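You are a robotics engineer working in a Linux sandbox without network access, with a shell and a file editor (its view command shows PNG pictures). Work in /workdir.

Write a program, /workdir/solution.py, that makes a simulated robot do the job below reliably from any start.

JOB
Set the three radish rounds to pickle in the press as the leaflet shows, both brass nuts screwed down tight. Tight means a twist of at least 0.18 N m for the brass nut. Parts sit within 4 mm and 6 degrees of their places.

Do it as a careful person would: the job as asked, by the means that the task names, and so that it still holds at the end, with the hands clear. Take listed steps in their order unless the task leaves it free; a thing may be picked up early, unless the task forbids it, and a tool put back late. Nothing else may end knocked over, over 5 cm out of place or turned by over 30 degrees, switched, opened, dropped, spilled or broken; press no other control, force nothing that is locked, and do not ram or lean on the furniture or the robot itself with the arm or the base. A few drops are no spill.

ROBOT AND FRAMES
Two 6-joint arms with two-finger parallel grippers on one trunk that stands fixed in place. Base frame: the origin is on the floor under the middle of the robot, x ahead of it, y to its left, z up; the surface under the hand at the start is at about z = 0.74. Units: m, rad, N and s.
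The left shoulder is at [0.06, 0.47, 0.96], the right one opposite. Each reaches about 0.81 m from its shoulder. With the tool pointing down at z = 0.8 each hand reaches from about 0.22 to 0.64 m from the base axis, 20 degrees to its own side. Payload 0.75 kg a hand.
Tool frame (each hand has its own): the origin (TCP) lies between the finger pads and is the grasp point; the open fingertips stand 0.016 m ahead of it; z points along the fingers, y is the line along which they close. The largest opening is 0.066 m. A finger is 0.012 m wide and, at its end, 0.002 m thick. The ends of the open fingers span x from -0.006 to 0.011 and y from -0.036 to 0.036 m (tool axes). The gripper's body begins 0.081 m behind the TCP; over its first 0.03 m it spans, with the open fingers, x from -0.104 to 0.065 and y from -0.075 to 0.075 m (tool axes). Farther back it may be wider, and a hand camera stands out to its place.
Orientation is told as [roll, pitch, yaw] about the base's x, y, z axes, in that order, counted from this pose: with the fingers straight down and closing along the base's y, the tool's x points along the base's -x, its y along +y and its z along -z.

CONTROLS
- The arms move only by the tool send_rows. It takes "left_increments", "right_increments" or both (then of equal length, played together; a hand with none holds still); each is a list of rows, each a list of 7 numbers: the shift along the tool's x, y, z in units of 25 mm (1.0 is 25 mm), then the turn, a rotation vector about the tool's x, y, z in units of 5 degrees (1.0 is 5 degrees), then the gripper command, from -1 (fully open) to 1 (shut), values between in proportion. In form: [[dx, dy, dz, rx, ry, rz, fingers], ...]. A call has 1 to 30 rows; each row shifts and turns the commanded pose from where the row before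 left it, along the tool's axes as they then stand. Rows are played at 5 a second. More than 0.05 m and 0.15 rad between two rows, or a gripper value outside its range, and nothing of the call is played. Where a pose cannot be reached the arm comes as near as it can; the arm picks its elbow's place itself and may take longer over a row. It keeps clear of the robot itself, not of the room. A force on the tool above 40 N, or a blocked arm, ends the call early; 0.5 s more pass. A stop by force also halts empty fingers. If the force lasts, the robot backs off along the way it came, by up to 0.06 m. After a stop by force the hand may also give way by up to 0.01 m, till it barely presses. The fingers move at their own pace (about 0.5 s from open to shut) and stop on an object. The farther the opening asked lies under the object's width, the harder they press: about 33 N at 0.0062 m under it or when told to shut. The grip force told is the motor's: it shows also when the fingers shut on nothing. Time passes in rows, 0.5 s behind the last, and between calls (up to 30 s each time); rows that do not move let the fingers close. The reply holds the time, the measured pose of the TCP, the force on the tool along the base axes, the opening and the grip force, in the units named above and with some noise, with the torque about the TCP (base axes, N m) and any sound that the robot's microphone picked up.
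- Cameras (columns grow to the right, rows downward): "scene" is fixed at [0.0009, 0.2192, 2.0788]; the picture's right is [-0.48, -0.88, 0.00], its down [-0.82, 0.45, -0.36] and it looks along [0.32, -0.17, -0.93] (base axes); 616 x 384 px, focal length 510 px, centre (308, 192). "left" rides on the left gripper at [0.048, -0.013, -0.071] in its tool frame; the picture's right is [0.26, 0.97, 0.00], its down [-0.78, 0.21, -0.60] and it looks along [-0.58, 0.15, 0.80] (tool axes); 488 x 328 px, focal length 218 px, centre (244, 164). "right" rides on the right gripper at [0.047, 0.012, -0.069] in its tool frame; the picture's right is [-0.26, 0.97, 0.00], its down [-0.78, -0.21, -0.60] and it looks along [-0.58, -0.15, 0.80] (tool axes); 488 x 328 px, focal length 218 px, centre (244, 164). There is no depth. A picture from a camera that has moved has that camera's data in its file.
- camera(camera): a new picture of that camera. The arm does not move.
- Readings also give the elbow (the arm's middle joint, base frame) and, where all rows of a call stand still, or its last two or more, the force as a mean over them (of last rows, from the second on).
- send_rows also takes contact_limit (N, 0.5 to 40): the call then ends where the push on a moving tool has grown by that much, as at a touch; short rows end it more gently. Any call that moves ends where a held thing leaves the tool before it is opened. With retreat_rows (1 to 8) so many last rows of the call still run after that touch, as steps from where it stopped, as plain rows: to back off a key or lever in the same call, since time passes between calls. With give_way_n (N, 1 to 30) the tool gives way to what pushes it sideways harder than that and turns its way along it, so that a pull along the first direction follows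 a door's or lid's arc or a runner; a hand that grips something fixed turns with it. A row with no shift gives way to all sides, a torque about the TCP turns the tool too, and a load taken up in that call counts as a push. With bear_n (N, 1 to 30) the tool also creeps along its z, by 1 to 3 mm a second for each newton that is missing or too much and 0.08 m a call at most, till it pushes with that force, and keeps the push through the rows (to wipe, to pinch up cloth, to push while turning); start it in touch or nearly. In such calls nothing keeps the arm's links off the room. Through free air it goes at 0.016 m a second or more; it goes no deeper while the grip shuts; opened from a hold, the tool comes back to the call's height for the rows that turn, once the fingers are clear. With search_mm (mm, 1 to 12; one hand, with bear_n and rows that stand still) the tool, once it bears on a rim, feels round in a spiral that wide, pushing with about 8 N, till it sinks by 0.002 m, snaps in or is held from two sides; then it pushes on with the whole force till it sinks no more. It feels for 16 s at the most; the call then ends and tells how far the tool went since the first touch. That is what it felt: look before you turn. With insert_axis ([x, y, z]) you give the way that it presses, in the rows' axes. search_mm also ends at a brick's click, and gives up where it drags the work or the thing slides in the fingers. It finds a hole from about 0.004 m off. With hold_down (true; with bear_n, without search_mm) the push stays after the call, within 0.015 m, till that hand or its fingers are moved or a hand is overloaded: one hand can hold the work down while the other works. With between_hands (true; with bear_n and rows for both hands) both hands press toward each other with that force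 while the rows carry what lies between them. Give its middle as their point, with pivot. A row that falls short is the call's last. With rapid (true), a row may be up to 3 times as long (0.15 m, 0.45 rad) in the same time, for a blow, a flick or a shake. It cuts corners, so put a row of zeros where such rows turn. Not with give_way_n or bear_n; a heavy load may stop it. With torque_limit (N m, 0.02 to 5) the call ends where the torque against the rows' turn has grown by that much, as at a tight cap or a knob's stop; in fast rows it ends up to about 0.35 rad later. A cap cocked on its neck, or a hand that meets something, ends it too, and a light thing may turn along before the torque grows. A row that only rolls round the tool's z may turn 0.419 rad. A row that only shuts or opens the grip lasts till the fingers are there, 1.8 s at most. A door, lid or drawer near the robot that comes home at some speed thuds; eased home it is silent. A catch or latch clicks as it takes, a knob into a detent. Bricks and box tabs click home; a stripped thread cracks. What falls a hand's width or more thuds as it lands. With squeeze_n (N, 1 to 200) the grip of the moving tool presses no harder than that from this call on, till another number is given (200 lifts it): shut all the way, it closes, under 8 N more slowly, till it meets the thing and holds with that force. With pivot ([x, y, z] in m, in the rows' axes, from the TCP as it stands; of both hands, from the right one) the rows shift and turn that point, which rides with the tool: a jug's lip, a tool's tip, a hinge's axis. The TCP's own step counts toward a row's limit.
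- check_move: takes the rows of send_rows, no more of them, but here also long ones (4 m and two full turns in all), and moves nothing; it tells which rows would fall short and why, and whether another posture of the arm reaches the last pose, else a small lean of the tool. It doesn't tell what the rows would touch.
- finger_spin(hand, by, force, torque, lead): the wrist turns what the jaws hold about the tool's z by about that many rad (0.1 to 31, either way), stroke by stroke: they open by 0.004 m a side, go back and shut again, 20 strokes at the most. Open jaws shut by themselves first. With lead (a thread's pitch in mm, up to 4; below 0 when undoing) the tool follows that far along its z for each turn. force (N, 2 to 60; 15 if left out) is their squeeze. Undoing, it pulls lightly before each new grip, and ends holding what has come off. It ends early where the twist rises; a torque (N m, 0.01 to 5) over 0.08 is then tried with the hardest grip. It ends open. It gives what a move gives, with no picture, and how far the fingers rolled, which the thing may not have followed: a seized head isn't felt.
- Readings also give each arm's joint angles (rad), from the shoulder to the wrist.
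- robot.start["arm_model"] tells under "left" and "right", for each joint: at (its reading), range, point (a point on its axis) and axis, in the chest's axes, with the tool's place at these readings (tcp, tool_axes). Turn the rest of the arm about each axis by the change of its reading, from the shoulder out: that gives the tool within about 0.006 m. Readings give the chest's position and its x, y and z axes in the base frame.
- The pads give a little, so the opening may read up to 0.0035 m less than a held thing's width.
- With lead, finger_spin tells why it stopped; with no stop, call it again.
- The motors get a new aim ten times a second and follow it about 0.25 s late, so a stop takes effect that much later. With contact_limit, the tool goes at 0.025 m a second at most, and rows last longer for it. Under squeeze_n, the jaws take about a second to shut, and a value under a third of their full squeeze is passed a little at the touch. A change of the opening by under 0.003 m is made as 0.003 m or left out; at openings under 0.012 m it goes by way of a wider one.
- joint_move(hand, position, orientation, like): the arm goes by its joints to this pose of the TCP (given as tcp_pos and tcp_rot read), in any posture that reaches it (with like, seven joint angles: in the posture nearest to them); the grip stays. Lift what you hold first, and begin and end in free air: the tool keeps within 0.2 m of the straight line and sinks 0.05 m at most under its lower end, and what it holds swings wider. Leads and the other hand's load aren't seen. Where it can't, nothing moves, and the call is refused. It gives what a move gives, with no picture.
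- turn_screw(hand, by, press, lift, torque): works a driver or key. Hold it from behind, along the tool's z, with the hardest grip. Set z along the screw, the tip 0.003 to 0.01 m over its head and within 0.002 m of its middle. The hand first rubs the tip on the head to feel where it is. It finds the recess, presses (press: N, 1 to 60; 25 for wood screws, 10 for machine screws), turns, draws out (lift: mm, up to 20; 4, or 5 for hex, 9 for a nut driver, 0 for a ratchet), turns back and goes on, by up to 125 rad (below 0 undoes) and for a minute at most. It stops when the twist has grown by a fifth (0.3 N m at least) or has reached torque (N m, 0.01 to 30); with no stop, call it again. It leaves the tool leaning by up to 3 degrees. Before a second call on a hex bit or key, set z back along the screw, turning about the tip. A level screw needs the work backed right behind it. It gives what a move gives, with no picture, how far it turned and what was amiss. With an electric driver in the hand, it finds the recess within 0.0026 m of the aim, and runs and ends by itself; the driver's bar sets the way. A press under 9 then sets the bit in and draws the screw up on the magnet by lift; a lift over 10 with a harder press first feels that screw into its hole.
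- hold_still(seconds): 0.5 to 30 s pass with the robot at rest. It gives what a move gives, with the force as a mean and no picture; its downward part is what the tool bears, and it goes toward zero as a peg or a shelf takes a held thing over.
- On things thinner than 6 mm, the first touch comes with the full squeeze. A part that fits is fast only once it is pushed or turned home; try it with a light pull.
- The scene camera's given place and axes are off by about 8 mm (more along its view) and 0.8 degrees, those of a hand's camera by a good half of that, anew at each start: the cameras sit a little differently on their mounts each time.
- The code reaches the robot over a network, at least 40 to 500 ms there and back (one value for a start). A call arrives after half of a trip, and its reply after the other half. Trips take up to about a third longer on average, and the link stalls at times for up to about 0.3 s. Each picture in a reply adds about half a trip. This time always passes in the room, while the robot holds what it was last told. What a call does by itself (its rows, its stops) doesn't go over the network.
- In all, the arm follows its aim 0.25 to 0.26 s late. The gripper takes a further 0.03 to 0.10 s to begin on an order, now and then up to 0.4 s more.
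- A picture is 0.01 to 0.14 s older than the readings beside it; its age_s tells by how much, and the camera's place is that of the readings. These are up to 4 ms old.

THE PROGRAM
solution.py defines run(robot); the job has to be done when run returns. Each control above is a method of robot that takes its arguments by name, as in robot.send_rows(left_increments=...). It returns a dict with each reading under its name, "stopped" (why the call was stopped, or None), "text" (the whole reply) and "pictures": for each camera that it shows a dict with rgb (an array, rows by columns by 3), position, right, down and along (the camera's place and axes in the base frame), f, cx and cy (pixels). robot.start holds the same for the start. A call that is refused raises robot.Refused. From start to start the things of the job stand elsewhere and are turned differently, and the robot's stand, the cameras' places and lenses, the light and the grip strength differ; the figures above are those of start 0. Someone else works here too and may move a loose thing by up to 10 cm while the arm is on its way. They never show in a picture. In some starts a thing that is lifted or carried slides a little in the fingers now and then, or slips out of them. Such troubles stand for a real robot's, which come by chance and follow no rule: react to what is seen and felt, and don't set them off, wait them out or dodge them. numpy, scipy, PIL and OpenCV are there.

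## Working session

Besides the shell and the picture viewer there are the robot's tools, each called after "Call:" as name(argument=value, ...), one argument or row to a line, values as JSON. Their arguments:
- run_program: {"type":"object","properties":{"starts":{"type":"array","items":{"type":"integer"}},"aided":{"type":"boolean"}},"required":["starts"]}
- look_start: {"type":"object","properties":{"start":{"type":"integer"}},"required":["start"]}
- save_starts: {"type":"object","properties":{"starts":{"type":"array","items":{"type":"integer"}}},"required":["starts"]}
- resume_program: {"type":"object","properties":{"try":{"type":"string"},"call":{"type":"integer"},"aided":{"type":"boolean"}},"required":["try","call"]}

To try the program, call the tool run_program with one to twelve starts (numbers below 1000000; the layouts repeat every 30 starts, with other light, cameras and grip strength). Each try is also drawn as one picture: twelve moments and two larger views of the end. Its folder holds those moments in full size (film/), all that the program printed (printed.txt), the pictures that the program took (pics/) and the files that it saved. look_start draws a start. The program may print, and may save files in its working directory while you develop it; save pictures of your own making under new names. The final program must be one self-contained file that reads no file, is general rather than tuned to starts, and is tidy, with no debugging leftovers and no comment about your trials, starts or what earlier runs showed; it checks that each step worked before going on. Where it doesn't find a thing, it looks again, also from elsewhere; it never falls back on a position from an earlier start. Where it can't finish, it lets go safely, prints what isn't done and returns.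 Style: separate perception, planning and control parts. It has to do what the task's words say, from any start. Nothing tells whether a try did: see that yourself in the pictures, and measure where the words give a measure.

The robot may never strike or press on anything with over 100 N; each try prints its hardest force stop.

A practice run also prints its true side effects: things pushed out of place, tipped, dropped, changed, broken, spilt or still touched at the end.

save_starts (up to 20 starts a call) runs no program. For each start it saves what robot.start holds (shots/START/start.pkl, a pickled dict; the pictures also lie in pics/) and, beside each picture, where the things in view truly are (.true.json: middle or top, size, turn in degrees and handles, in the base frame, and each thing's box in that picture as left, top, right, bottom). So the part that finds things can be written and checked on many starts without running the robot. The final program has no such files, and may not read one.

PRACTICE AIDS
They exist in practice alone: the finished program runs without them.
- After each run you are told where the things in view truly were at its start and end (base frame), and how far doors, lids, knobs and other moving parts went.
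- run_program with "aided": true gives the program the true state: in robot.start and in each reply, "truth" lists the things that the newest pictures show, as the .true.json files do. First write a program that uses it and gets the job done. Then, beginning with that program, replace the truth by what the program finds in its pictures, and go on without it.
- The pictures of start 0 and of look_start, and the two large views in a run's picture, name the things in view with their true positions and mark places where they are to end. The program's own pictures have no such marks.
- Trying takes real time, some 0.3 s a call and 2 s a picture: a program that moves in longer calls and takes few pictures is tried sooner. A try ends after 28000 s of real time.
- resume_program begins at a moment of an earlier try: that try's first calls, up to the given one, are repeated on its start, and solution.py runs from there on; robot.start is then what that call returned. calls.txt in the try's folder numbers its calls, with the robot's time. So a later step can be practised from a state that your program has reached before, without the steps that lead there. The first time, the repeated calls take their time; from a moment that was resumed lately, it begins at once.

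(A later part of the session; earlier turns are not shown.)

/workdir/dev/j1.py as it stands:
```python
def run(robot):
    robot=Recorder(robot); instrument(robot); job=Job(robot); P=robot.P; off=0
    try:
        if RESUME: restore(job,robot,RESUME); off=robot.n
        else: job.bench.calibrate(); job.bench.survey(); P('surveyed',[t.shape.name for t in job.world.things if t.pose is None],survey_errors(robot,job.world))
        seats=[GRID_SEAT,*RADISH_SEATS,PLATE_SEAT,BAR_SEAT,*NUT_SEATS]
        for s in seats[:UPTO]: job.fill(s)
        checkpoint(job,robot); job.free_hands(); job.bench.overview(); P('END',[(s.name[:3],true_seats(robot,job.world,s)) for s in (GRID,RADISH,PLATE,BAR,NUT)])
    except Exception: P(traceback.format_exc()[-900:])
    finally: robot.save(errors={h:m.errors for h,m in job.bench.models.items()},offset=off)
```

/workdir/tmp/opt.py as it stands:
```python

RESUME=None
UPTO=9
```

```bash
cd /workdir; wc -l src/*; cat src/62_fitting_in*; cat dev/go.sh dev/build.sh
```

```text
    20 src/00_head.py
   113 src/10_geometry.py
   190 src/20_parts.py
    90 src/21_robot.py
   237 src/30_fitting.py
   131 src/31_calibration.py
   302 src/32_survey.py
    67 src/40_poses.py
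   121 src/41_room.py
    79 src/42_grips.py
   334 src/43_planner.py
   205 src/50_arm.py
   157 src/60_bench.py
   146 src/61_skills.py
   249 src/62_fitting_in.py
    80 src/70_job.py
  2521 total


# ======================================================================================
# Control: putting parts in their seats
# ======================================================================================

STUD_TIP, THREAD_LENGTH = 0.012, 0.008  # above a seated nut: the stud's tip, and its first thread
TIP_GAP = 0.004  # the hand turns so much higher than it would hold a seated nut, to clear the bar
BAR_TIP, BAR_DIP = 0.025, 0.013  # how far the bar is tipped, and goes down on its first stud
STROKE = 1.5 * math.pi
TIGHT = 0.18
TIPPING = 0.18  # a moment about a level axis beyond this is not the joints' friction


def seated(bench, arm, local):
    """The pose of the tool at which its load has this pose along the tub's axes."""
    return bench.world.tub.pose @ local @ inverse(arm.hold)


def line_up(bench, arm, local, height, focus):
    """Hold the load so high over its pose along the tub's axes, by sight."""
    bench.look(arm, bench.world.tub, raised(seated(bench, arm, local), height), focus)
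    bench.travel(arm, raised(seated(bench, arm, local), height + 0.004))
    for _ in range(2):
        bench.look_again(arm, bench.world.tub, 0.5)
        arm.settle(raised(seated(bench, arm, local), height), 0.001, turn=0.007)


def lower_in(bench, arm, seat, local):
    """Down to just over the seat. A part that catches is lifted, and shifted away from that side."""
    tub, offset = bench.world.tub, np.zeros(3)
    for corner in itertools.islice(itertools.cycle(circle(2, 4)[0] @ rot_z(math.pi / 4)), 7):
        goal = seated(bench, arm, shifted(local, offset))
        contact = (arm.descend(raised(goal, seat.entry - 0.004), 0.004, TIPPING)
                   or arm.descend(raised(goal, 0.008), tipping=TIPPING))
        if not contact or contact.tool[2, 3] < goal[2, 3] + 0.006:
            return
        away = np.cross(contact.moment, UP) @ tub.pose[:3, :3]
        away = np.sign(away) * (np.abs(away) > 0.09)
        offset = np.clip(0.6 * offset + 0.0011 * (away if away.any() else corner), -0.002, 0.002)
        rise(arm, 0.007)
        bench.look_again(arm, tub, 0.5)
        goal = seated(bench, arm, shifted(local, offset))
        arm.settle(raised(goal, min(arm.miss(goal)[1], seat.entry + 0.007)), 0.001, turn=0.007)
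    raise Setback(f"the {arm.load.shape.name} does not go in")


def touch_down(arm, goal):
    """The last millimetres; the touch pushes the tool aside, which is made good before letting go."""
    arm.settle(raised(goal, arm.miss(goal)[1]), 0.001, 0.01, rounds=3)
    height = arm.land(goal, 0.004)
    if not -0.011 < height < 0.006:
        raise Setback(f"the {arm.load.shape.name} does not come to rest at the right height")
    arm.settle(raised(goal, height + 0.001), 0.0012, 0.003, rounds=4)


def leave(bench, arm, seat, gap):
    """Let go of the load in its seat."""
    thing = arm.load
    depth = release(arm, gap)
    bench.world.put(thing, seat.pose)
    rise(arm, depth + seat.entry + 0.01)


def centre(bench, plan):
    """Slide a round that lies in the tub, but off its seat, to the middle of the bay."""
    thing, arm, tub = plan.thing, bench.use(plan.hand), bench.world.tub
    offset = plan.press[:3, 3] - thing.position
    bench.inspect(arm, thing, raised(plan.press, 0.045), spread(5, 0.2))
    if not fills(thing, plan.seat):
        thing.attempts += 1
        press = pose(thing.position + offset, plan.press[:3, :3])
        bench.travel(arm, raised(press, 0.03))
        rub(arm, thing, press, (tub.pose @ plan.seat.pose - thing.pose)[:3, 3] * [1, 1, 0])
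        bench.world.lay_flat(thing)
        bench.world.put(thing, inverse(tub.pose) @ thing.pose)
        bench.inspect(arm, thing, arm.tool, spread(np.array([4, 4, 0.2]), 0.05))


def put_in_tub(bench, arm, seat, local):
    """The walls guide a broad part, but a round lies free in its bay and is measured there."""
    thing = arm.load
    line_up(bench, arm, local, seat.entry + 0.007, local)
    lower_in(bench, arm, seat, local)
    if thing.shape is RADISH:
        bench.picture(arm)
    touch_down(arm, seated(bench, arm, local))
    leave(bench, arm, seat, 0.005)
    if thing.shape is RADISH:
        thing.attempts += 1
        bench.inspect(arm, thing, arm.tool, spread(np.array([2, 2, 0.2]), 0.05))


def probes(step, rings):
    """Offsets to try in turn: none at first, then round ever wider rings."""
    yield from (np.zeros(3), np.zeros(3))
    for ring in range(1, rings + 1):
        yield from circle(2 * ring * step, 6 * ring)[0]


def hole_heights(bench, arm):
    """How far the two holes of the held bar stand above the tops of the studs, by sight."""
    bench.picture(arm, widths=(1.0, 2.5))
    bar = inverse(bench.world.tub.pose) @ arm.load.pose
    return [(bar @ post)[2, 3] - TUB.size[2] for post in POST_PLACES]


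def bar_goal(bench, arm, local, height, tip=0.0, swing=0.0):
    """The pose of the tool with the bar so high over its seat, tipped and swung about its near hole."""
    turn = POST_PLACES[0] @ pose(rotation=rot_z(swing) @ rot_y(-tip)) @ inverse(POST_PLACES[0])
    return raised(seated(bench, arm, local @ turn), height)


def onto_near_stud(bench, arm, seat, local):
    """Lower the tipped bar on and round the stud; tells the pose at which its hole has taken it."""
    for offset in probes(0.002, 2):
        goal = bar_goal(bench, arm, shifted(local, offset), seat.entry, BAR_TIP)
        arm.settle(raised(goal, 0.005), 0.001, turn=0.005)
        arm.descend(raised(goal, -BAR_DIP), stride=0.006)
        if hole_heights(bench, arm)[0] < -0.005:
            return shifted(local, offset)
        rise(arm, 0.008)
    raise Setback("the bar does not go on the first post")


def onto_far_stud(bench, arm, seat, local):
    """While the far end rests on its stud, it is swung to and fro and borne down on at once."""
    sweeps = [(0.016, 0.0), (0.028, 0.0), (0.022, 0.001), (-0.022, -0.001)]
    near, far = hole_heights(bench, arm)
    while far > -0.005:
        if not sweeps or reach_slack(arm.model, arm.tool) < -0.02:
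            raise Setback("the bar does not go on the second post")
        width, along = sweeps.pop(0)
        tips = np.linspace((far - near) / (2 * POST_X * MM), 0.01, 24)
        swings = width * np.sin(np.linspace(0, 2 * math.pi, len(tips)))
        arm.press([joints_for(arm.hand, bar_goal(bench, arm, shifted(local, [along, 0, 0]),
                                                 seat.entry - BAR_DIP, *turn))
                   for turn in zip(tips, swings)])
        near, far = hole_heights(bench, arm)


def put_on_posts(bench, arm, seat, local):
    """The hole between the fingers takes its stud first. A bar that fails leaves the way it came."""
    tipped_bar = inverse(bench.world.tub.pose) @ bar_goal(bench, arm, local, 0.0, BAR_TIP) @ arm.hold
    line_up(bench, arm, tipped_bar, seat.entry + 0.005, raised(local @ POST_PLACES[0], seat.entry))
    clear = raised(arm.tool, 0.005)
    try:
        local = onto_near_stud(bench, arm, seat, local)
        onto_far_stud(bench, arm, seat, local)
        if arm.land(seated(bench, arm, local), 0.006) > 0.005:
            raise Setback("the bar does not come down on the plate")
    except Setback:
        arm.move(clear, 0.006)
        raise
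    leave(bench, arm, seat, 0.014)


def find_stud(arm, goal):
    """Tap the stud's tip beside the goal, then on and round the goal, till the nut sinks onto it."""
    aside, tip = 0.005 * goal[:3, 1], -np.inf
    for offset in (aside, np.zeros(3), -aside, *probes(0.003, 2)):
        arm.settle(raised(shifted(goal, offset), STUD_TIP + 0.004), 0.001, 0.002)
        height = arm.land(shifted(goal, offset), 0.004, beyond=0.008, gently=False)
        if height < tip - 0.0035:
            return
        tip = max(tip, height)
        rise(arm, 0.008)
    raise Setback("the nut does not go on its stud")


def regrip(arm, axis, squeeze, on_pad=0.0):
    """Let go of the nut, turn the hand back and take hold again, so far along the pads."""
    arm.set_fingers(GRIPS[NUT].width + 0.012)
    arm.roll(-STROKE / 2 - arm.rolled)
    goal = pose(axis, tool_turn(yaw_of(arm.tool) + math.pi)) @ pose((-on_pad, 0, 0))
    arm.settle(goal, 0.0015, 0.0015, rounds=4)
    arm.set_fingers(0.0, squeeze_n=squeeze)
    if abs(arm.opening - GRIPS[NUT].width) > 0.004:
        raise Setback("the nut is not between the fingers")


def wring(arm):
    """Turn in small steps till the pads slip; tells the twist that the nut has held against."""
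    start, twists, held = arm.tool, [], 0.0
    while len(twists) < 14 and held < 1.8 * TIGHT and arm.miss(start)[0] < 0.003:
        arm.roll(0.025)
        twists.append(arm.moment[2])
        held = max(held, sum(twists[-3:]) / 3)
    return held


def run_down(arm, level):
    """Spin the nut with a grip that slips before the tub would turn, then tighten it.

    The twist that is read includes friction, so a narrow pass has to be repeated.
    """
    axis, twists = np.r_[arm.tool[:2, 3], level], []
    for _ in range(18):
        if twists or arm.roll(STROKE / 2 - arm.rolled, pace=0.17, torque_limit=0.1):
            regrip(arm, axis, 200, PINCH[0])
            twists = [twist for twist in (*twists, wring(arm)) if twist > TIGHT]
            if max(twists, default=0) > (1.8 - 0.2 * len(twists)) * TIGHT:
                return
        else:
            axis[:2] = (axis[:2] + arm.tool[:2, 3]) / 2
        if not twists:
            regrip(arm, axis, 19)
    raise Setback("the nut does not get tight")


def tighten(bench, arm, seat, level):
    """A nut that may have taken the thread is never pulled up, whatever goes wrong."""
    nut = arm.load
    try:
        run_down(arm, level)
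    except Setback:
        release(arm, 0.012)
        bench.world.put(nut, raised(seat.pose, THREAD_LENGTH))
        raise
    leave(bench, arm, seat, 0.012)


def screw_on(bench, arm, seat, local):
    line_up(bench, arm, local, STUD_TIP + 0.005, raised(local, seat.entry))
    find_stud(arm, seated(bench, arm, local))
    tighten(bench, arm, seat, arm.tool[2, 3] - THREAD_LENGTH + TIP_GAP)


def screw_further(bench, plan):
    """Go on with a nut that was left on its stud."""
    arm, tub = bench.use(plan.hand), bench.world.tub
    local = raised(inverse(tub.pose) @ plan.target @ plan.grip, TIP_GAP)
    goal = approach(bench, arm, tub, local, depth_of(NUT, plan.grip) + STUD_TIP + 0.008)
    plan.thing.seat = None
    grasp(arm, goal, GRIPS[NUT], plan.opening)
    arm.load, arm.hold = plan.thing, inverse(plan.grip)
    tighten(bench, arm, plan.seat, goal[2, 3])


def install(bench, carry):
    """Pick a part up and put it in its seat."""
    tub, seat = bench.world.tub, carry.seat
    local = inverse(tub.pose) @ carry.target
    if seat.shape in BROAD:
        arm = bench.use(carry.hand)
        arm.set_fingers(FULL_OPENING)
        bench.look(arm, tub, raised(carry.target @ carry.grip, seat.entry), local)
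    fitting = {BAR: put_on_posts, NUT: screw_on}.get(seat.shape, put_in_tub)
    fitting(bench, pick(bench, carry), seat, local)
#!/bin/bash
# go.sh [upto] [run call]
cd /workdir; R=None; [ -n "$2" ] && R="'/workdir/$(ls runs/$2*/cp$3.pkl)'"
printf "\nRESUME=$R\nUPTO=${1:-9}\n" > tmp/opt.py; dev/build.sh dev/rec.py tmp/opt.py dev/j1.py
#!/bin/bash
# usage: build.sh [dev file]  -> solution.py (src + optional dev tail)
cd /workdir; cat src/*.py "$@" > solution.py; python -m py_compile solution.py && wc -l solution.py
```

```bash
cd /workdir; cat src/60_bench*; cat src/32_survey*
```

```text
# ======================================================================================
# Control: moving about the table and looking at it
# ======================================================================================

class Bench:
    """Both arms, of which one works at a time, and what the cameras tell of the table."""

    # Swing and lean (degrees) and distance of the views from which an arm is calibrated.
    CALIBRATION_VIEWS = ((90, 45, 0.42), (-60, 45, 0.42), (-80, 15, 0.25), (110, 15, 0.25))
    # Places on a hand's own side, with its swing and lean, from which the table is searched.
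    SCAN_VIEWS = ((0.4, 0.3, -30, 0), (0.5, 0.2, -30, 0), (0.6, 0.2, -90, 15),
                  (0.3, 0.1, -30, 0), (0.5, 0.2, 30, 0), (0.4, 0.1, 90, 0))

    def __init__(self, robot):
        self.robot, self.world = robot, World()
        self.arms = {hand: Arm(robot, hand) for hand in SIDE}
        self.models = {hand: arm.model for hand, arm in self.arms.items()}
        self.parked, self.correction = set(), np.eye(4)

    def travel(self, arm, goal):
        arm.follow(route(arm.model, Terrain(self.world, arm.load), moving_points(arm), arm.tool,
                         within_reach(arm.model, goal), 0.025 if arm.load else 0.04))

    def park(self, *hands):
        for hand in sorted(set(hands) - self.parked):
            if self.world.clutter is not None:
                self.travel(self.arms[hand], park_pose(hand))
            self.arms[hand].jump(park_pose(hand))
            self.parked.add(hand)

    def use(self, hand):
        self.park(*(other for other in SIDE if other != hand))
        self.parked.discard(hand)
        return self.arms[hand]

    def overview(self):
        self.park(*SIDE)
        return self.robot.camera(camera="scene")["pictures"]["scene"]

    def _calibrate(self, swung):
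        """One round of views; tells whether they showed enough, with the tub standing still."""
        world, record = self.world, self.overview()
        world.tub.pose = None
        world.search([scene_picture(record)], [world.tub])
        self.scan([world.tub])
        if world.tub.pose is None:
            return False
        calibration = Calibration(self.models, world.tub.pose)
        for hand in SIDE:
            arm, shots = self.use(hand), []
            for swing, lean, distance in self.CALIBRATION_VIEWS:
                shots.append(self.glance(arm, world.tub.position + 0.04 * UP, swing + swung, lean, distance))
            if not calibration.add_fingers(shots) or sum(calibration.add(shot, TUB, 0.55) for shot in shots) < 3:
                return False
        self.correction, later = (scene_correction(r, world.tub.pose, calibration.tub)
                                  for r in (record, self.overview()))
        world.place(world.tub, calibration.tub)
        return np.abs(apply((later - self.correction) @ calibration.tub, TUB.corners))[:, :2].max() < 0.005

    def calibrate(self):
        if not any(self._calibrate(swung) for swung in (0, -15, 15, -30)):
            raise Setback("the cameras do not show the tub well enough")

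    def glance(self, arm, point, swing, lean, distance):
        """A shot of a point from well above all that stands on the table."""
        view = view_pose(arm.hand, point, *np.radians([swing, lean]), distance)
        arm.follow(joint_path(arm.true_joints, joints_for(arm.hand, within_reach(arm.model, view)), 0.04))
        return arm.shoot()

    def scan(self, wanted):
        """Search with the hands' cameras for those things that have no pose yet."""
        if all(thing.pose is not None for thing in wanted):
            return
        pictures = []
        for hand, (ahead, aside, swing, lean) in itertools.product(SIDE, self.SCAN_VIEWS):
            arm, point = self.use(hand), np.array([ahead, -aside * SIDE[hand], TABLE_Z])
            pictures.append(arm.model.picture(self.glance(arm, point, swing, lean, 0.42)))
        self.park(*SIDE)
        self.world.search(pictures, wanted)

    def survey(self):
        """Find everything that is not yet in the tub afresh."""
        world, picture = self.world, scene_picture(self.overview(), self.correction)
        world.renew(picture)
        self.scan(world.missing())
        world.chart(picture)

    def picture(self, arm, widths=(0.25, 1.0, 2.5)):
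        """A picture from the hand; what the hand holds is placed in it."""
        picture = arm.model.picture(arm.shoot())
        if arm.load:
            tool, thing = picture.place @ inverse(arm.model.mount), arm.load
            sighting = fit_in_hand(picture, thing.shape, tool, arm.hold, widths)
            if sighting.support < 0.3:
                raise Setback(f"the {thing.shape.name} has shifted in the fingers")
            thing.pose, arm.hold = sighting.pose, inverse(tool) @ sighting.pose
        return picture

    def locate(self, picture, thing, doubt, trust=0, least=12):
        """Correct the pose of a thing that lies about where it is expected.

        The pose that it has counts for as much as trust edge points; least of them have to show.
        """
        sighting = fit(picture, thing.shape, thing.pose, doubt, self.world.others(thing))
        if sighting.support < 0.5 or sighting.count < least:
            if thing is not self.world.tub:
                self.world.refute(thing)
            raise Setback(f"the {thing.shape.name} is not where it was")
        self.world.place(thing, blend(sighting.pose, thing.pose, trust / (1 + trust + sighting.count)))

    @staticmethod
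    def trust(arm):
        """A broad load hides most of the tub, so what the empty hand saw of it keeps its weight."""
        return 100 if arm.load and arm.load.shape in BROAD else 0

    def look(self, arm, thing, near, focus=np.eye(4)):
        """Find a thing from the place round this tool pose that shows it best; returns the picture."""
        if not self.trust(arm):
            self.world.lay_flat(thing)
        self.travel(arm, vantage(self.world, arm, thing, near, focus))
        picture = self.picture(arm)
        if thing.kind is NUT:
            self.check_side(picture, thing)
        self.locate(picture, thing, resting_doubt(thing.shape, 6, 4), self.trust(arm))
        return picture

    def check_side(self, picture, nut):
        """A nut that has fallen may lie on any side."""
        shape, sighting = fit_nut(picture, nut.pose, self.world.others(nut))
        turned = shape.symmetry and abs(difference(nut.pose, sighting.pose)[5]) > 0.2
        if sighting.support > 0.6 and (shape is not nut.shape or turned):
            nut.shape, nut.pose = shape, sighting.pose
            raise Setback("the nut does not lie as was thought")

    def inspect(self, arm, thing, near, doubt):
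        """Measure, with an empty hand, where a thing lies in the tub; unseen, it counts as loose."""
        world, tub = self.world, self.world.tub
        arm.set_fingers(FULL_OPENING)
        picture = self.look(arm, tub, near, inverse(tub.pose) @ thing.pose)
        if len(telling_edges(picture, thing.shape, thing.pose, world.others(thing))) < 30:
            self.travel(arm, vantage(world, arm, thing, near, np.eye(4)))
            picture = self.picture(arm)
        thing.seat = None
        self.locate(picture, thing, doubt)
        world.put(thing, inverse(tub.pose) @ thing.pose)

    def look_again(self, arm, thing, shift_mm=1.5):
        """Refine a pose that was just found, if enough of the thing shows from here.

        Past a load too little shows to tell the thing's turn.
        """
        picture = self.picture(arm)
        if len(telling_edges(picture, thing.shape, thing.pose, self.world.others(thing))) >= 25:
            doubt = (shift_mm / 1.5) ** 2 * resting_doubt(thing.shape, 1.5, 0.03 if arm.load else 0.6)
            self.locate(picture, thing, doubt, self.trust(arm), least=0)


# ======================================================================================
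# Perception: finding things on the table
# ======================================================================================

BACK = 0.715  # the work area ends this far ahead
CLEAR, FAINT = 0.42, 0.09  # the evidence that one picture gives of a thing


class Raster:
    """Square cells over the work area; rows run along x and columns along y."""

    ORIGIN, EXTENT = np.array([0.12, -0.66]), np.array([0.72, 1.32])

    def __init__(self, cell):
        self.cell = cell
        self.shape = tuple(np.round(self.EXTENT / cell).astype(int))

    def points(self, z):
        cells = np.dstack(np.indices(self.shape))
        return np.dstack([self.ORIGIN + (cells + 0.5) * self.cell, np.full(self.shape, z)])

    def cells(self, points):
        cells = ((points[..., :2] - self.ORIGIN) / self.cell).astype(np.int32)
        return cells[..., 0].clip(0, self.shape[0] - 1), cells[..., 1].clip(0, self.shape[1] - 1)

    def hull(self, points):
        cells = (points[:, :2] - self.ORIGIN) / self.cell - 0.5
        return cv2.convexHull(np.round(cells[:, ::-1]).astype(np.int32))

    def resampled(self, image):
        return cv2.resize(image.astype(np.float32), self.shape[::-1], interpolation=cv2.INTER_NEAREST)

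    def disc(self, radius):
        return cv2.getStructuringElement(cv2.MORPH_ELLIPSE, (2 * round(radius / self.cell) + 1,) * 2)


def ramp(values, low, high):
    return np.clip((values - low) / (high - low), 0, 1).astype(np.float32)


class TopView:
    """A picture laid flat on the table, with its colours told relative to the table's."""

    RASTER, LEVEL = Raster(0.003), TABLE_Z + 0.014

    def __init__(self, picture):
        self.picture = picture
        self.points = self.RASTER.points(self.LEVEL)
        pixels = picture.project(np.eye(4), self.points)
        self.seen = sample(picture.blocked, pixels) == 0
        logs = np.log(sample(cv2.GaussianBlur(picture.rgb, (0, 0), 0.7), pixels) + 8)
        colours = np.dstack([logs[..., 0] - logs[..., 1], logs[..., 2] - logs[..., 1], logs[..., 1]])
        middle = (np.abs(self.points[..., :2] - [0.49, 0]) < [0.2, 0.33]).all(2) & self.seen
        pale = colours[middle & (colours[..., 2] > 4.5) & (colours[..., 0] < 0.04)]
        table = np.median(pale, axis=0) if len(pale) else np.zeros(3)
        red, blue, light = np.moveaxis(colours - table, 2, 0)
        self.whiteness = (blue + light).astype(np.float32)
        self.classes = {
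            "brown": ramp(red, 0.14, 0.26) * ramp(-light, 0.1, 0.22),
            "green": ramp(-red, 0.2, 0.35) * ramp(-blue, 0.15, 0.3),
            "tan": ramp(red - blue, 0.1, 0.25) * ramp(light, -0.45, -0.3) * ramp(red, -0.06, 0),
            "gold": ramp(-blue, 0.33, 0.5) * ramp(red, -0.2, -0.05) * ramp(light, -0.8, -0.55),
            "blue": ramp(blue - red, 0.18, 0.3) * ramp(blue, 0.02, 0.12),
        }
        painted = (np.abs(red) < 0.085) & (np.abs(blue) < 0.11) & (np.abs(light + 0.15) < 0.5)
        wooden = (np.abs(red - 0.1) < 0.1) & (np.abs(blue + 0.2) < 0.2) & (np.abs(light) < 0.35)
        smooth = np.hypot(*np.gradient(self.whiteness)) < 0.035
        self.table = (painted | wooden & (self.points[..., 1] < 0)) & smooth & self.seen
        self.top = self._table_top(painted & self.seen)
        reach = np.min([np.linalg.norm(self.points[..., :2] - s[:2], axis=2)
                        for s in SHOULDER.values()], axis=0)
        self.area = (self.top > 0) & self.seen & (reach < 0.80) & (self.points[..., 0] < 0.76)

    def _table_top(self, painted):
        """The hull of the broad patches that have the table's colour."""
        painted = cv2.morphologyEx(painted.astype(np.uint8), cv2.MORPH_OPEN, self.RASTER.disc(0.012))
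        _, labels, stats, _ = cv2.connectedComponentsWithStats(painted)
        broad = self.points[(painted > 0) & (stats[labels, cv2.CC_STAT_AREA] > 600)]
        top = np.zeros_like(painted)
        return cv2.fillConvexPoly(top, self.RASTER.hull(broad), 1) if len(broad) else top

    def _mean(self, image, stencil):
        stencil = stencil.astype(np.float32) / stencil.sum()
        seen = self.seen.astype(np.float32)
        return cv2.filter2D(image * seen, -1, stencil) / np.maximum(cv2.filter2D(seen, -1, stencil), 0.6)

    def _scores(self, shape, yaw):
        """How well the shape, so turned, matches at each cell."""
        half = math.ceil((shape.size[0] / 2 + 0.03) / self.RASTER.cell)
        offsets = (np.dstack(np.indices((2 * half + 1,) * 2)) - half) * self.RASTER.cell
        local = offsets @ rot_z(yaw)[:2, :2]
        outside = ((np.abs(local) - shape.size[:2] / 2).max(2) if shape.symmetry
                   else np.linalg.norm(local, axis=2) - shape.size[0] / 2)
        inside, ring = outside < -0.002, (outside > 0.003) & (outside < 0.012)
        if shape is RADISH:
            sector = np.arctan2(local[..., 1], local[..., 0]) // (math.pi / 3)
            around = np.sort([self._mean(self.whiteness, ring & (sector == k)) for k in range(-3, 3)], 0)
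            contrast = self._mean(self.whiteness, inside) - (around[-1] + around[-2]) / 2
            return 4 * np.minimum(contrast, self._mean(self.whiteness, inside) + 0.2)
        if shape is TUB:
            inside &= (np.abs(local) > [0.09, 0.046]).any(2)
        image = self.classes[CUE_NAMES[shape.cue[0]]]
        return self._mean(image, inside) - self._mean(image, ring)

    def candidates(self, shape, count):
        """Where the shape may lie, the most likely first, as points at LEVEL and turns."""
        yaws = np.arange(0, shape.symmetry or 0.01, math.pi / 24)
        scores = np.array([self._scores(shape, yaw) for yaw in yaws])
        best, found = scores.max(0) * self.area, []
        while len(found) < count and best.max() > 0.22:
            cell = np.unravel_index(best.argmax(), best.shape)
            found.append((self.points[cell], yaws[scores[:, cell[0], cell[1]].argmax()]))
            best[np.linalg.norm(self.points - self.points[cell], axis=2) < 0.7 * shape.size[1]] = 0
        return found


class Thing:
    """A part on the table; seat is its pose along the tub's axes once it is in place.

    Its shape is that of its kind, unless it has toppled.
    """

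    def __init__(self, kind):
        self.kind, self.shape, self.pose, self.seat = kind, kind, None, None
        self.stopovers = self.attempts = 0  # how often it was put down on the way, and in the tub

    @property
    def position(self):
        return self.pose[:3, 3]

    def lose(self):
        self.shape, self.pose, self.seat = self.kind, None, None


def resting_doubt(shape, shift_mm, turn_deg):
    """Covariance of a thing that lies flat. No picture tells the tilt of a round one."""
    height, tilt = (1.5, 0.6) if shape.symmetry else (3.0, 0.2)
    return spread(np.array([shift_mm, shift_mm, height]), np.array([tilt, tilt, turn_deg]))


def fit_in_hand(picture, shape, tool, hold, widths):
    """Fit a held thing; a wider search is believed only if it does clearly better."""
    doubt = spread(np.array([2.5, 1.0, 3.0]), np.array([1.5, 3.0, 1.5]) if shape.symmetry else 0.1)
    doubt, best = carried(doubt, tool, tool @ hold), None
    for width in widths:
        sighting = fit(picture, shape, tool @ hold, width ** 2 * doubt)
        if best is None or sighting.count > 1.08 * best.count + 3:
            best = sighting
        if best.support > 0.92:
            break
    return best


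def fit_nut(picture, T, others):
    """The shape that tells best on which side a nut near T lies, and its sighting; in doubt, upright."""
    guesses = [(NUT, 0), (UPTURNED_NUT, 0), *((FALLEN_NUT, k * math.pi / 6) for k in range(12))]
    found = [(shape, fit(picture, shape, T @ turn_pose(yaw), resting_doubt(shape, 6, 12), others, tries=2))
             for shape, yaw in guesses]
    return max(found, key=lambda pair: pair[1].count * pair[1].support ** 3 * (2.5 if pair[0] is NUT else 1))


def evidence(T, found):
    """How well the sightings, a list for each picture, bear out that a thing lies at T."""
    return sum(max((s.support ** 3 * math.exp(-(apart(s.pose, T) / 0.018) ** 2) for s in sightings), default=0)
               for sightings in found)


class World:
    """Where the parts are, where the table is bare, and where other things stand."""

    def __init__(self):
        self.tub, self.grid, self.plate = Thing(TUB), Thing(GRID), Thing(PLATE)
        self.bar, self.board = Thing(BAR), Thing(BOARD)
        self.radishes, self.nuts = [Thing(RADISH) for _ in range(3)], [Thing(NUT) for _ in range(2)]
        self.things = [self.tub, self.board, self.grid, self.plate, self.bar, *self.radishes, *self.nuts]
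        self.bare = self.clutter = None
        self.refuted = []  # poses at which a thing was wrongly thought to lie

    def others(self, *excluded):
        return [(t.shape, t.pose) for t in self.things if t.pose is not None and t not in excluded]

    def missing(self):
        return [t for t in self.things if t.pose is None and t is not self.board]

    def loose_within(self, points, *excluded):
        """The parts, not yet in place, that reach into the hull of these points; nearest first."""
        def outline(corners):
            return cv2.convexHull(np.float32(corners[:, :2] / MM))

        loose = [t for t in self.things[2:] if t.pose is not None and t.seat is None and t not in excluded and
                 cv2.intersectConvexConvex(outline(points), outline(apply(t.pose, t.shape.corners)))[0]]
        return sorted(loose, key=lambda t: np.linalg.norm(t.position - points.mean(0)))

    def place(self, thing, T):
        """Set the pose of a thing; the tub keeps its x axis to the left, and takes its contents along."""
        thing.pose = T @ turn_pose(math.pi) if thing is self.tub and T[1, 0] < 0 else T
        for seated in self.things:
            if thing is self.tub and seated.seat is not None:
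                seated.pose = thing.pose @ seated.seat

    def put(self, thing, seat):
        """Note that a thing has this pose along the tub's axes."""
        thing.seat, thing.pose = seat, self.tub.pose @ seat

    def level_under(self, point, thing):
        """Height of whatever the thing would rest on with its middle over this point."""
        tops = [(t.pose[2, 3], t.shape.top_at(apply(inverse(t.pose), point))) for t in self.things
                if t.pose is not None and t is not thing and (t.shape.symmetry or t.seat is not None)]
        return max((base + top for base, top in tops if top and thing.shape not in (TUB, BOARD)), default=TABLE_Z)

    def in_tub(self, thing):
        return (np.abs(apply(inverse(self.tub.pose), thing.position)[:2]) < GRID.size[:2] / 2).all()

    def leans(self, thing):
        """Whether a round thing lies partly on the board's edge."""
        if thing.shape.symmetry or self.board.pose is None:
            return False
        beyond = (np.abs(apply(inverse(self.board.pose), thing.position)) - BOARD.size / 2)[:2].max()
        return -0.005 < beyond < thing.shape.size[0] / 2

    def resting(self, thing):
        """A thing's pose without the tilt and the height that one viewpoint has made out."""
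        return flat_pose(*thing.position[:2], yaw_of(thing.pose), self.level_under(thing.position, thing))

    def lay_flat(self, thing):
        self.place(thing, self.resting(thing))

    def _confirm(self, view, thing, point, yaw):
        """Fit the thing on the first surface along the line of sight; None if the picture does not bear it out."""
        eye, shape = view.picture.place[:3, 3], thing.shape
        for level in TABLE_Z + np.arange(110, -1, -2) * MM:
            top = level + shape.centres[0, 2] + shape.slabs[0, 2]
            T = flat_pose(*(eye + (point - eye) * (eye[2] - top) / (eye[2] - point[2]))[:2], yaw, level)
            if 0 <= self.level_under(T[:3, 3], thing) - level < 0.003:
                break
        sighting = fit(view.picture, shape, T, resting_doubt(shape, 6, 4), self.others(thing), tries=2)
        return sighting if sighting.support > 0.45 and sighting.count >= 12 else None

    def search(self, pictures, wanted):
        """Find those of the wanted things that have no pose; the best attested sightings go first."""
        views = [TopView(picture) for picture in pictures]
        for shape in dict.fromkeys(t.shape for t in wanted if t.pose is None):
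            kin = [t for t in self.things if t.kind is shape]
            lacking = [t for t in kin if t.pose is None and t in wanted]
            found = [[sighting for place in view.candidates(shape, len(kin) + 2)
                      if (sighting := self._confirm(view, lacking[0], *place))] for view in views]
            rated = [(evidence(sighting.pose, found), sighting.pose) for sighting in itertools.chain(*found)]
            for weight, T in sorted(rated, key=lambda pair: -min(pair[0], CLEAR * len(views))):
                least = CLEAR if any(apart(T, other) < 0.015 for other in self.refuted) else FAINT
                if (lacking and weight > least * math.sqrt(len(views))
                        and all(t.pose is None or apart(T, t.pose) > 0.7 * shape.size[0] for t in kin)):
                    self.place(lacking.pop(0), T)

    def refute(self, thing):
        """Forget where a thing is; only clear evidence puts it there again."""
        self.refuted.append(thing.pose)
        thing.lose()

    def renew(self, picture):
        """Drop the poses that the picture does not bear out, and search for those things."""
        for thing in self.things:
            if thing.pose is not None and thing.seat is None:
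                sighting = fit(picture, thing.shape, thing.pose, resting_doubt(thing.shape, 5, 3),
                               self.others(thing), tries=1)
                if sighting.support < 0.45 or sighting.count < 12:
                    thing.lose()
                elif np.abs(apply(sighting.pose - thing.pose, thing.shape.corners)).max() > 0.006:
                    self.place(thing, sighting.pose)
        self.search([picture], self.things)

    def chart(self, picture):
        """Take what is neither table nor one of the parts for clutter to be kept clear of."""
        view = TopView(picture)
        parts, eye = np.zeros_like(view.top), picture.place[:3, 3]
        for shape, T in self.others():
            corners = apply(T, shape.corners)
            thrown = eye + (corners - eye) * (eye[2] - view.LEVEL) / (eye[2] - corners[:, 2:])
            cv2.fillConvexPoly(parts, view.RASTER.hull(np.vstack([corners, thrown])), 1)
        ahead = view.points[..., 0]
        clutter = ~view.table & ((view.top > 0) | (ahead > 0.36))
        clutter = cv2.morphologyEx(clutter.astype(np.uint8), cv2.MORPH_CLOSE, view.RASTER.disc(0.006))
        clutter[cv2.dilate(parts, view.RASTER.disc(0.012)) > 0] = 0
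        clutter = cv2.morphologyEx(clutter, cv2.MORPH_OPEN, view.RASTER.disc(0.015))
        depth = cv2.distanceTransform(clutter, cv2.DIST_L2, 3) * view.RASTER.cell
        # One picture gives no heights: broad things count as taller, and the back as a wall.
        self.clutter = np.maximum(clutter * (TABLE_Z + 0.055 + 0.3 * depth), TABLE_Z + 1.5 * (ahead - BACK))
        self.bare = (view.top > 0) & (self.clutter <= TABLE_Z)


def scene_picture(record, correction=np.eye(4)):
    return Picture(record["rgb"], correction @ told_place(record), told_lens(record))


def scene_correction(record, rough_tub, tub):
    """The motion of the scene camera that makes it agree with the hands about the tub."""
    picture = scene_picture(record)
    doubt = carried(spread(np.array([8, 8, 20]), 0.8), picture.place, rough_tub)
    seen = fit(picture, TUB, rough_tub, doubt / 4 + resting_doubt(TUB, 3, 1)).pose
    level = flat_pose(*seen[:2, 3], yaw_of(seen), seen[2, 3])
    return flat_pose(*tub[:2, 3], yaw_of(tub)) @ inverse(level)
```

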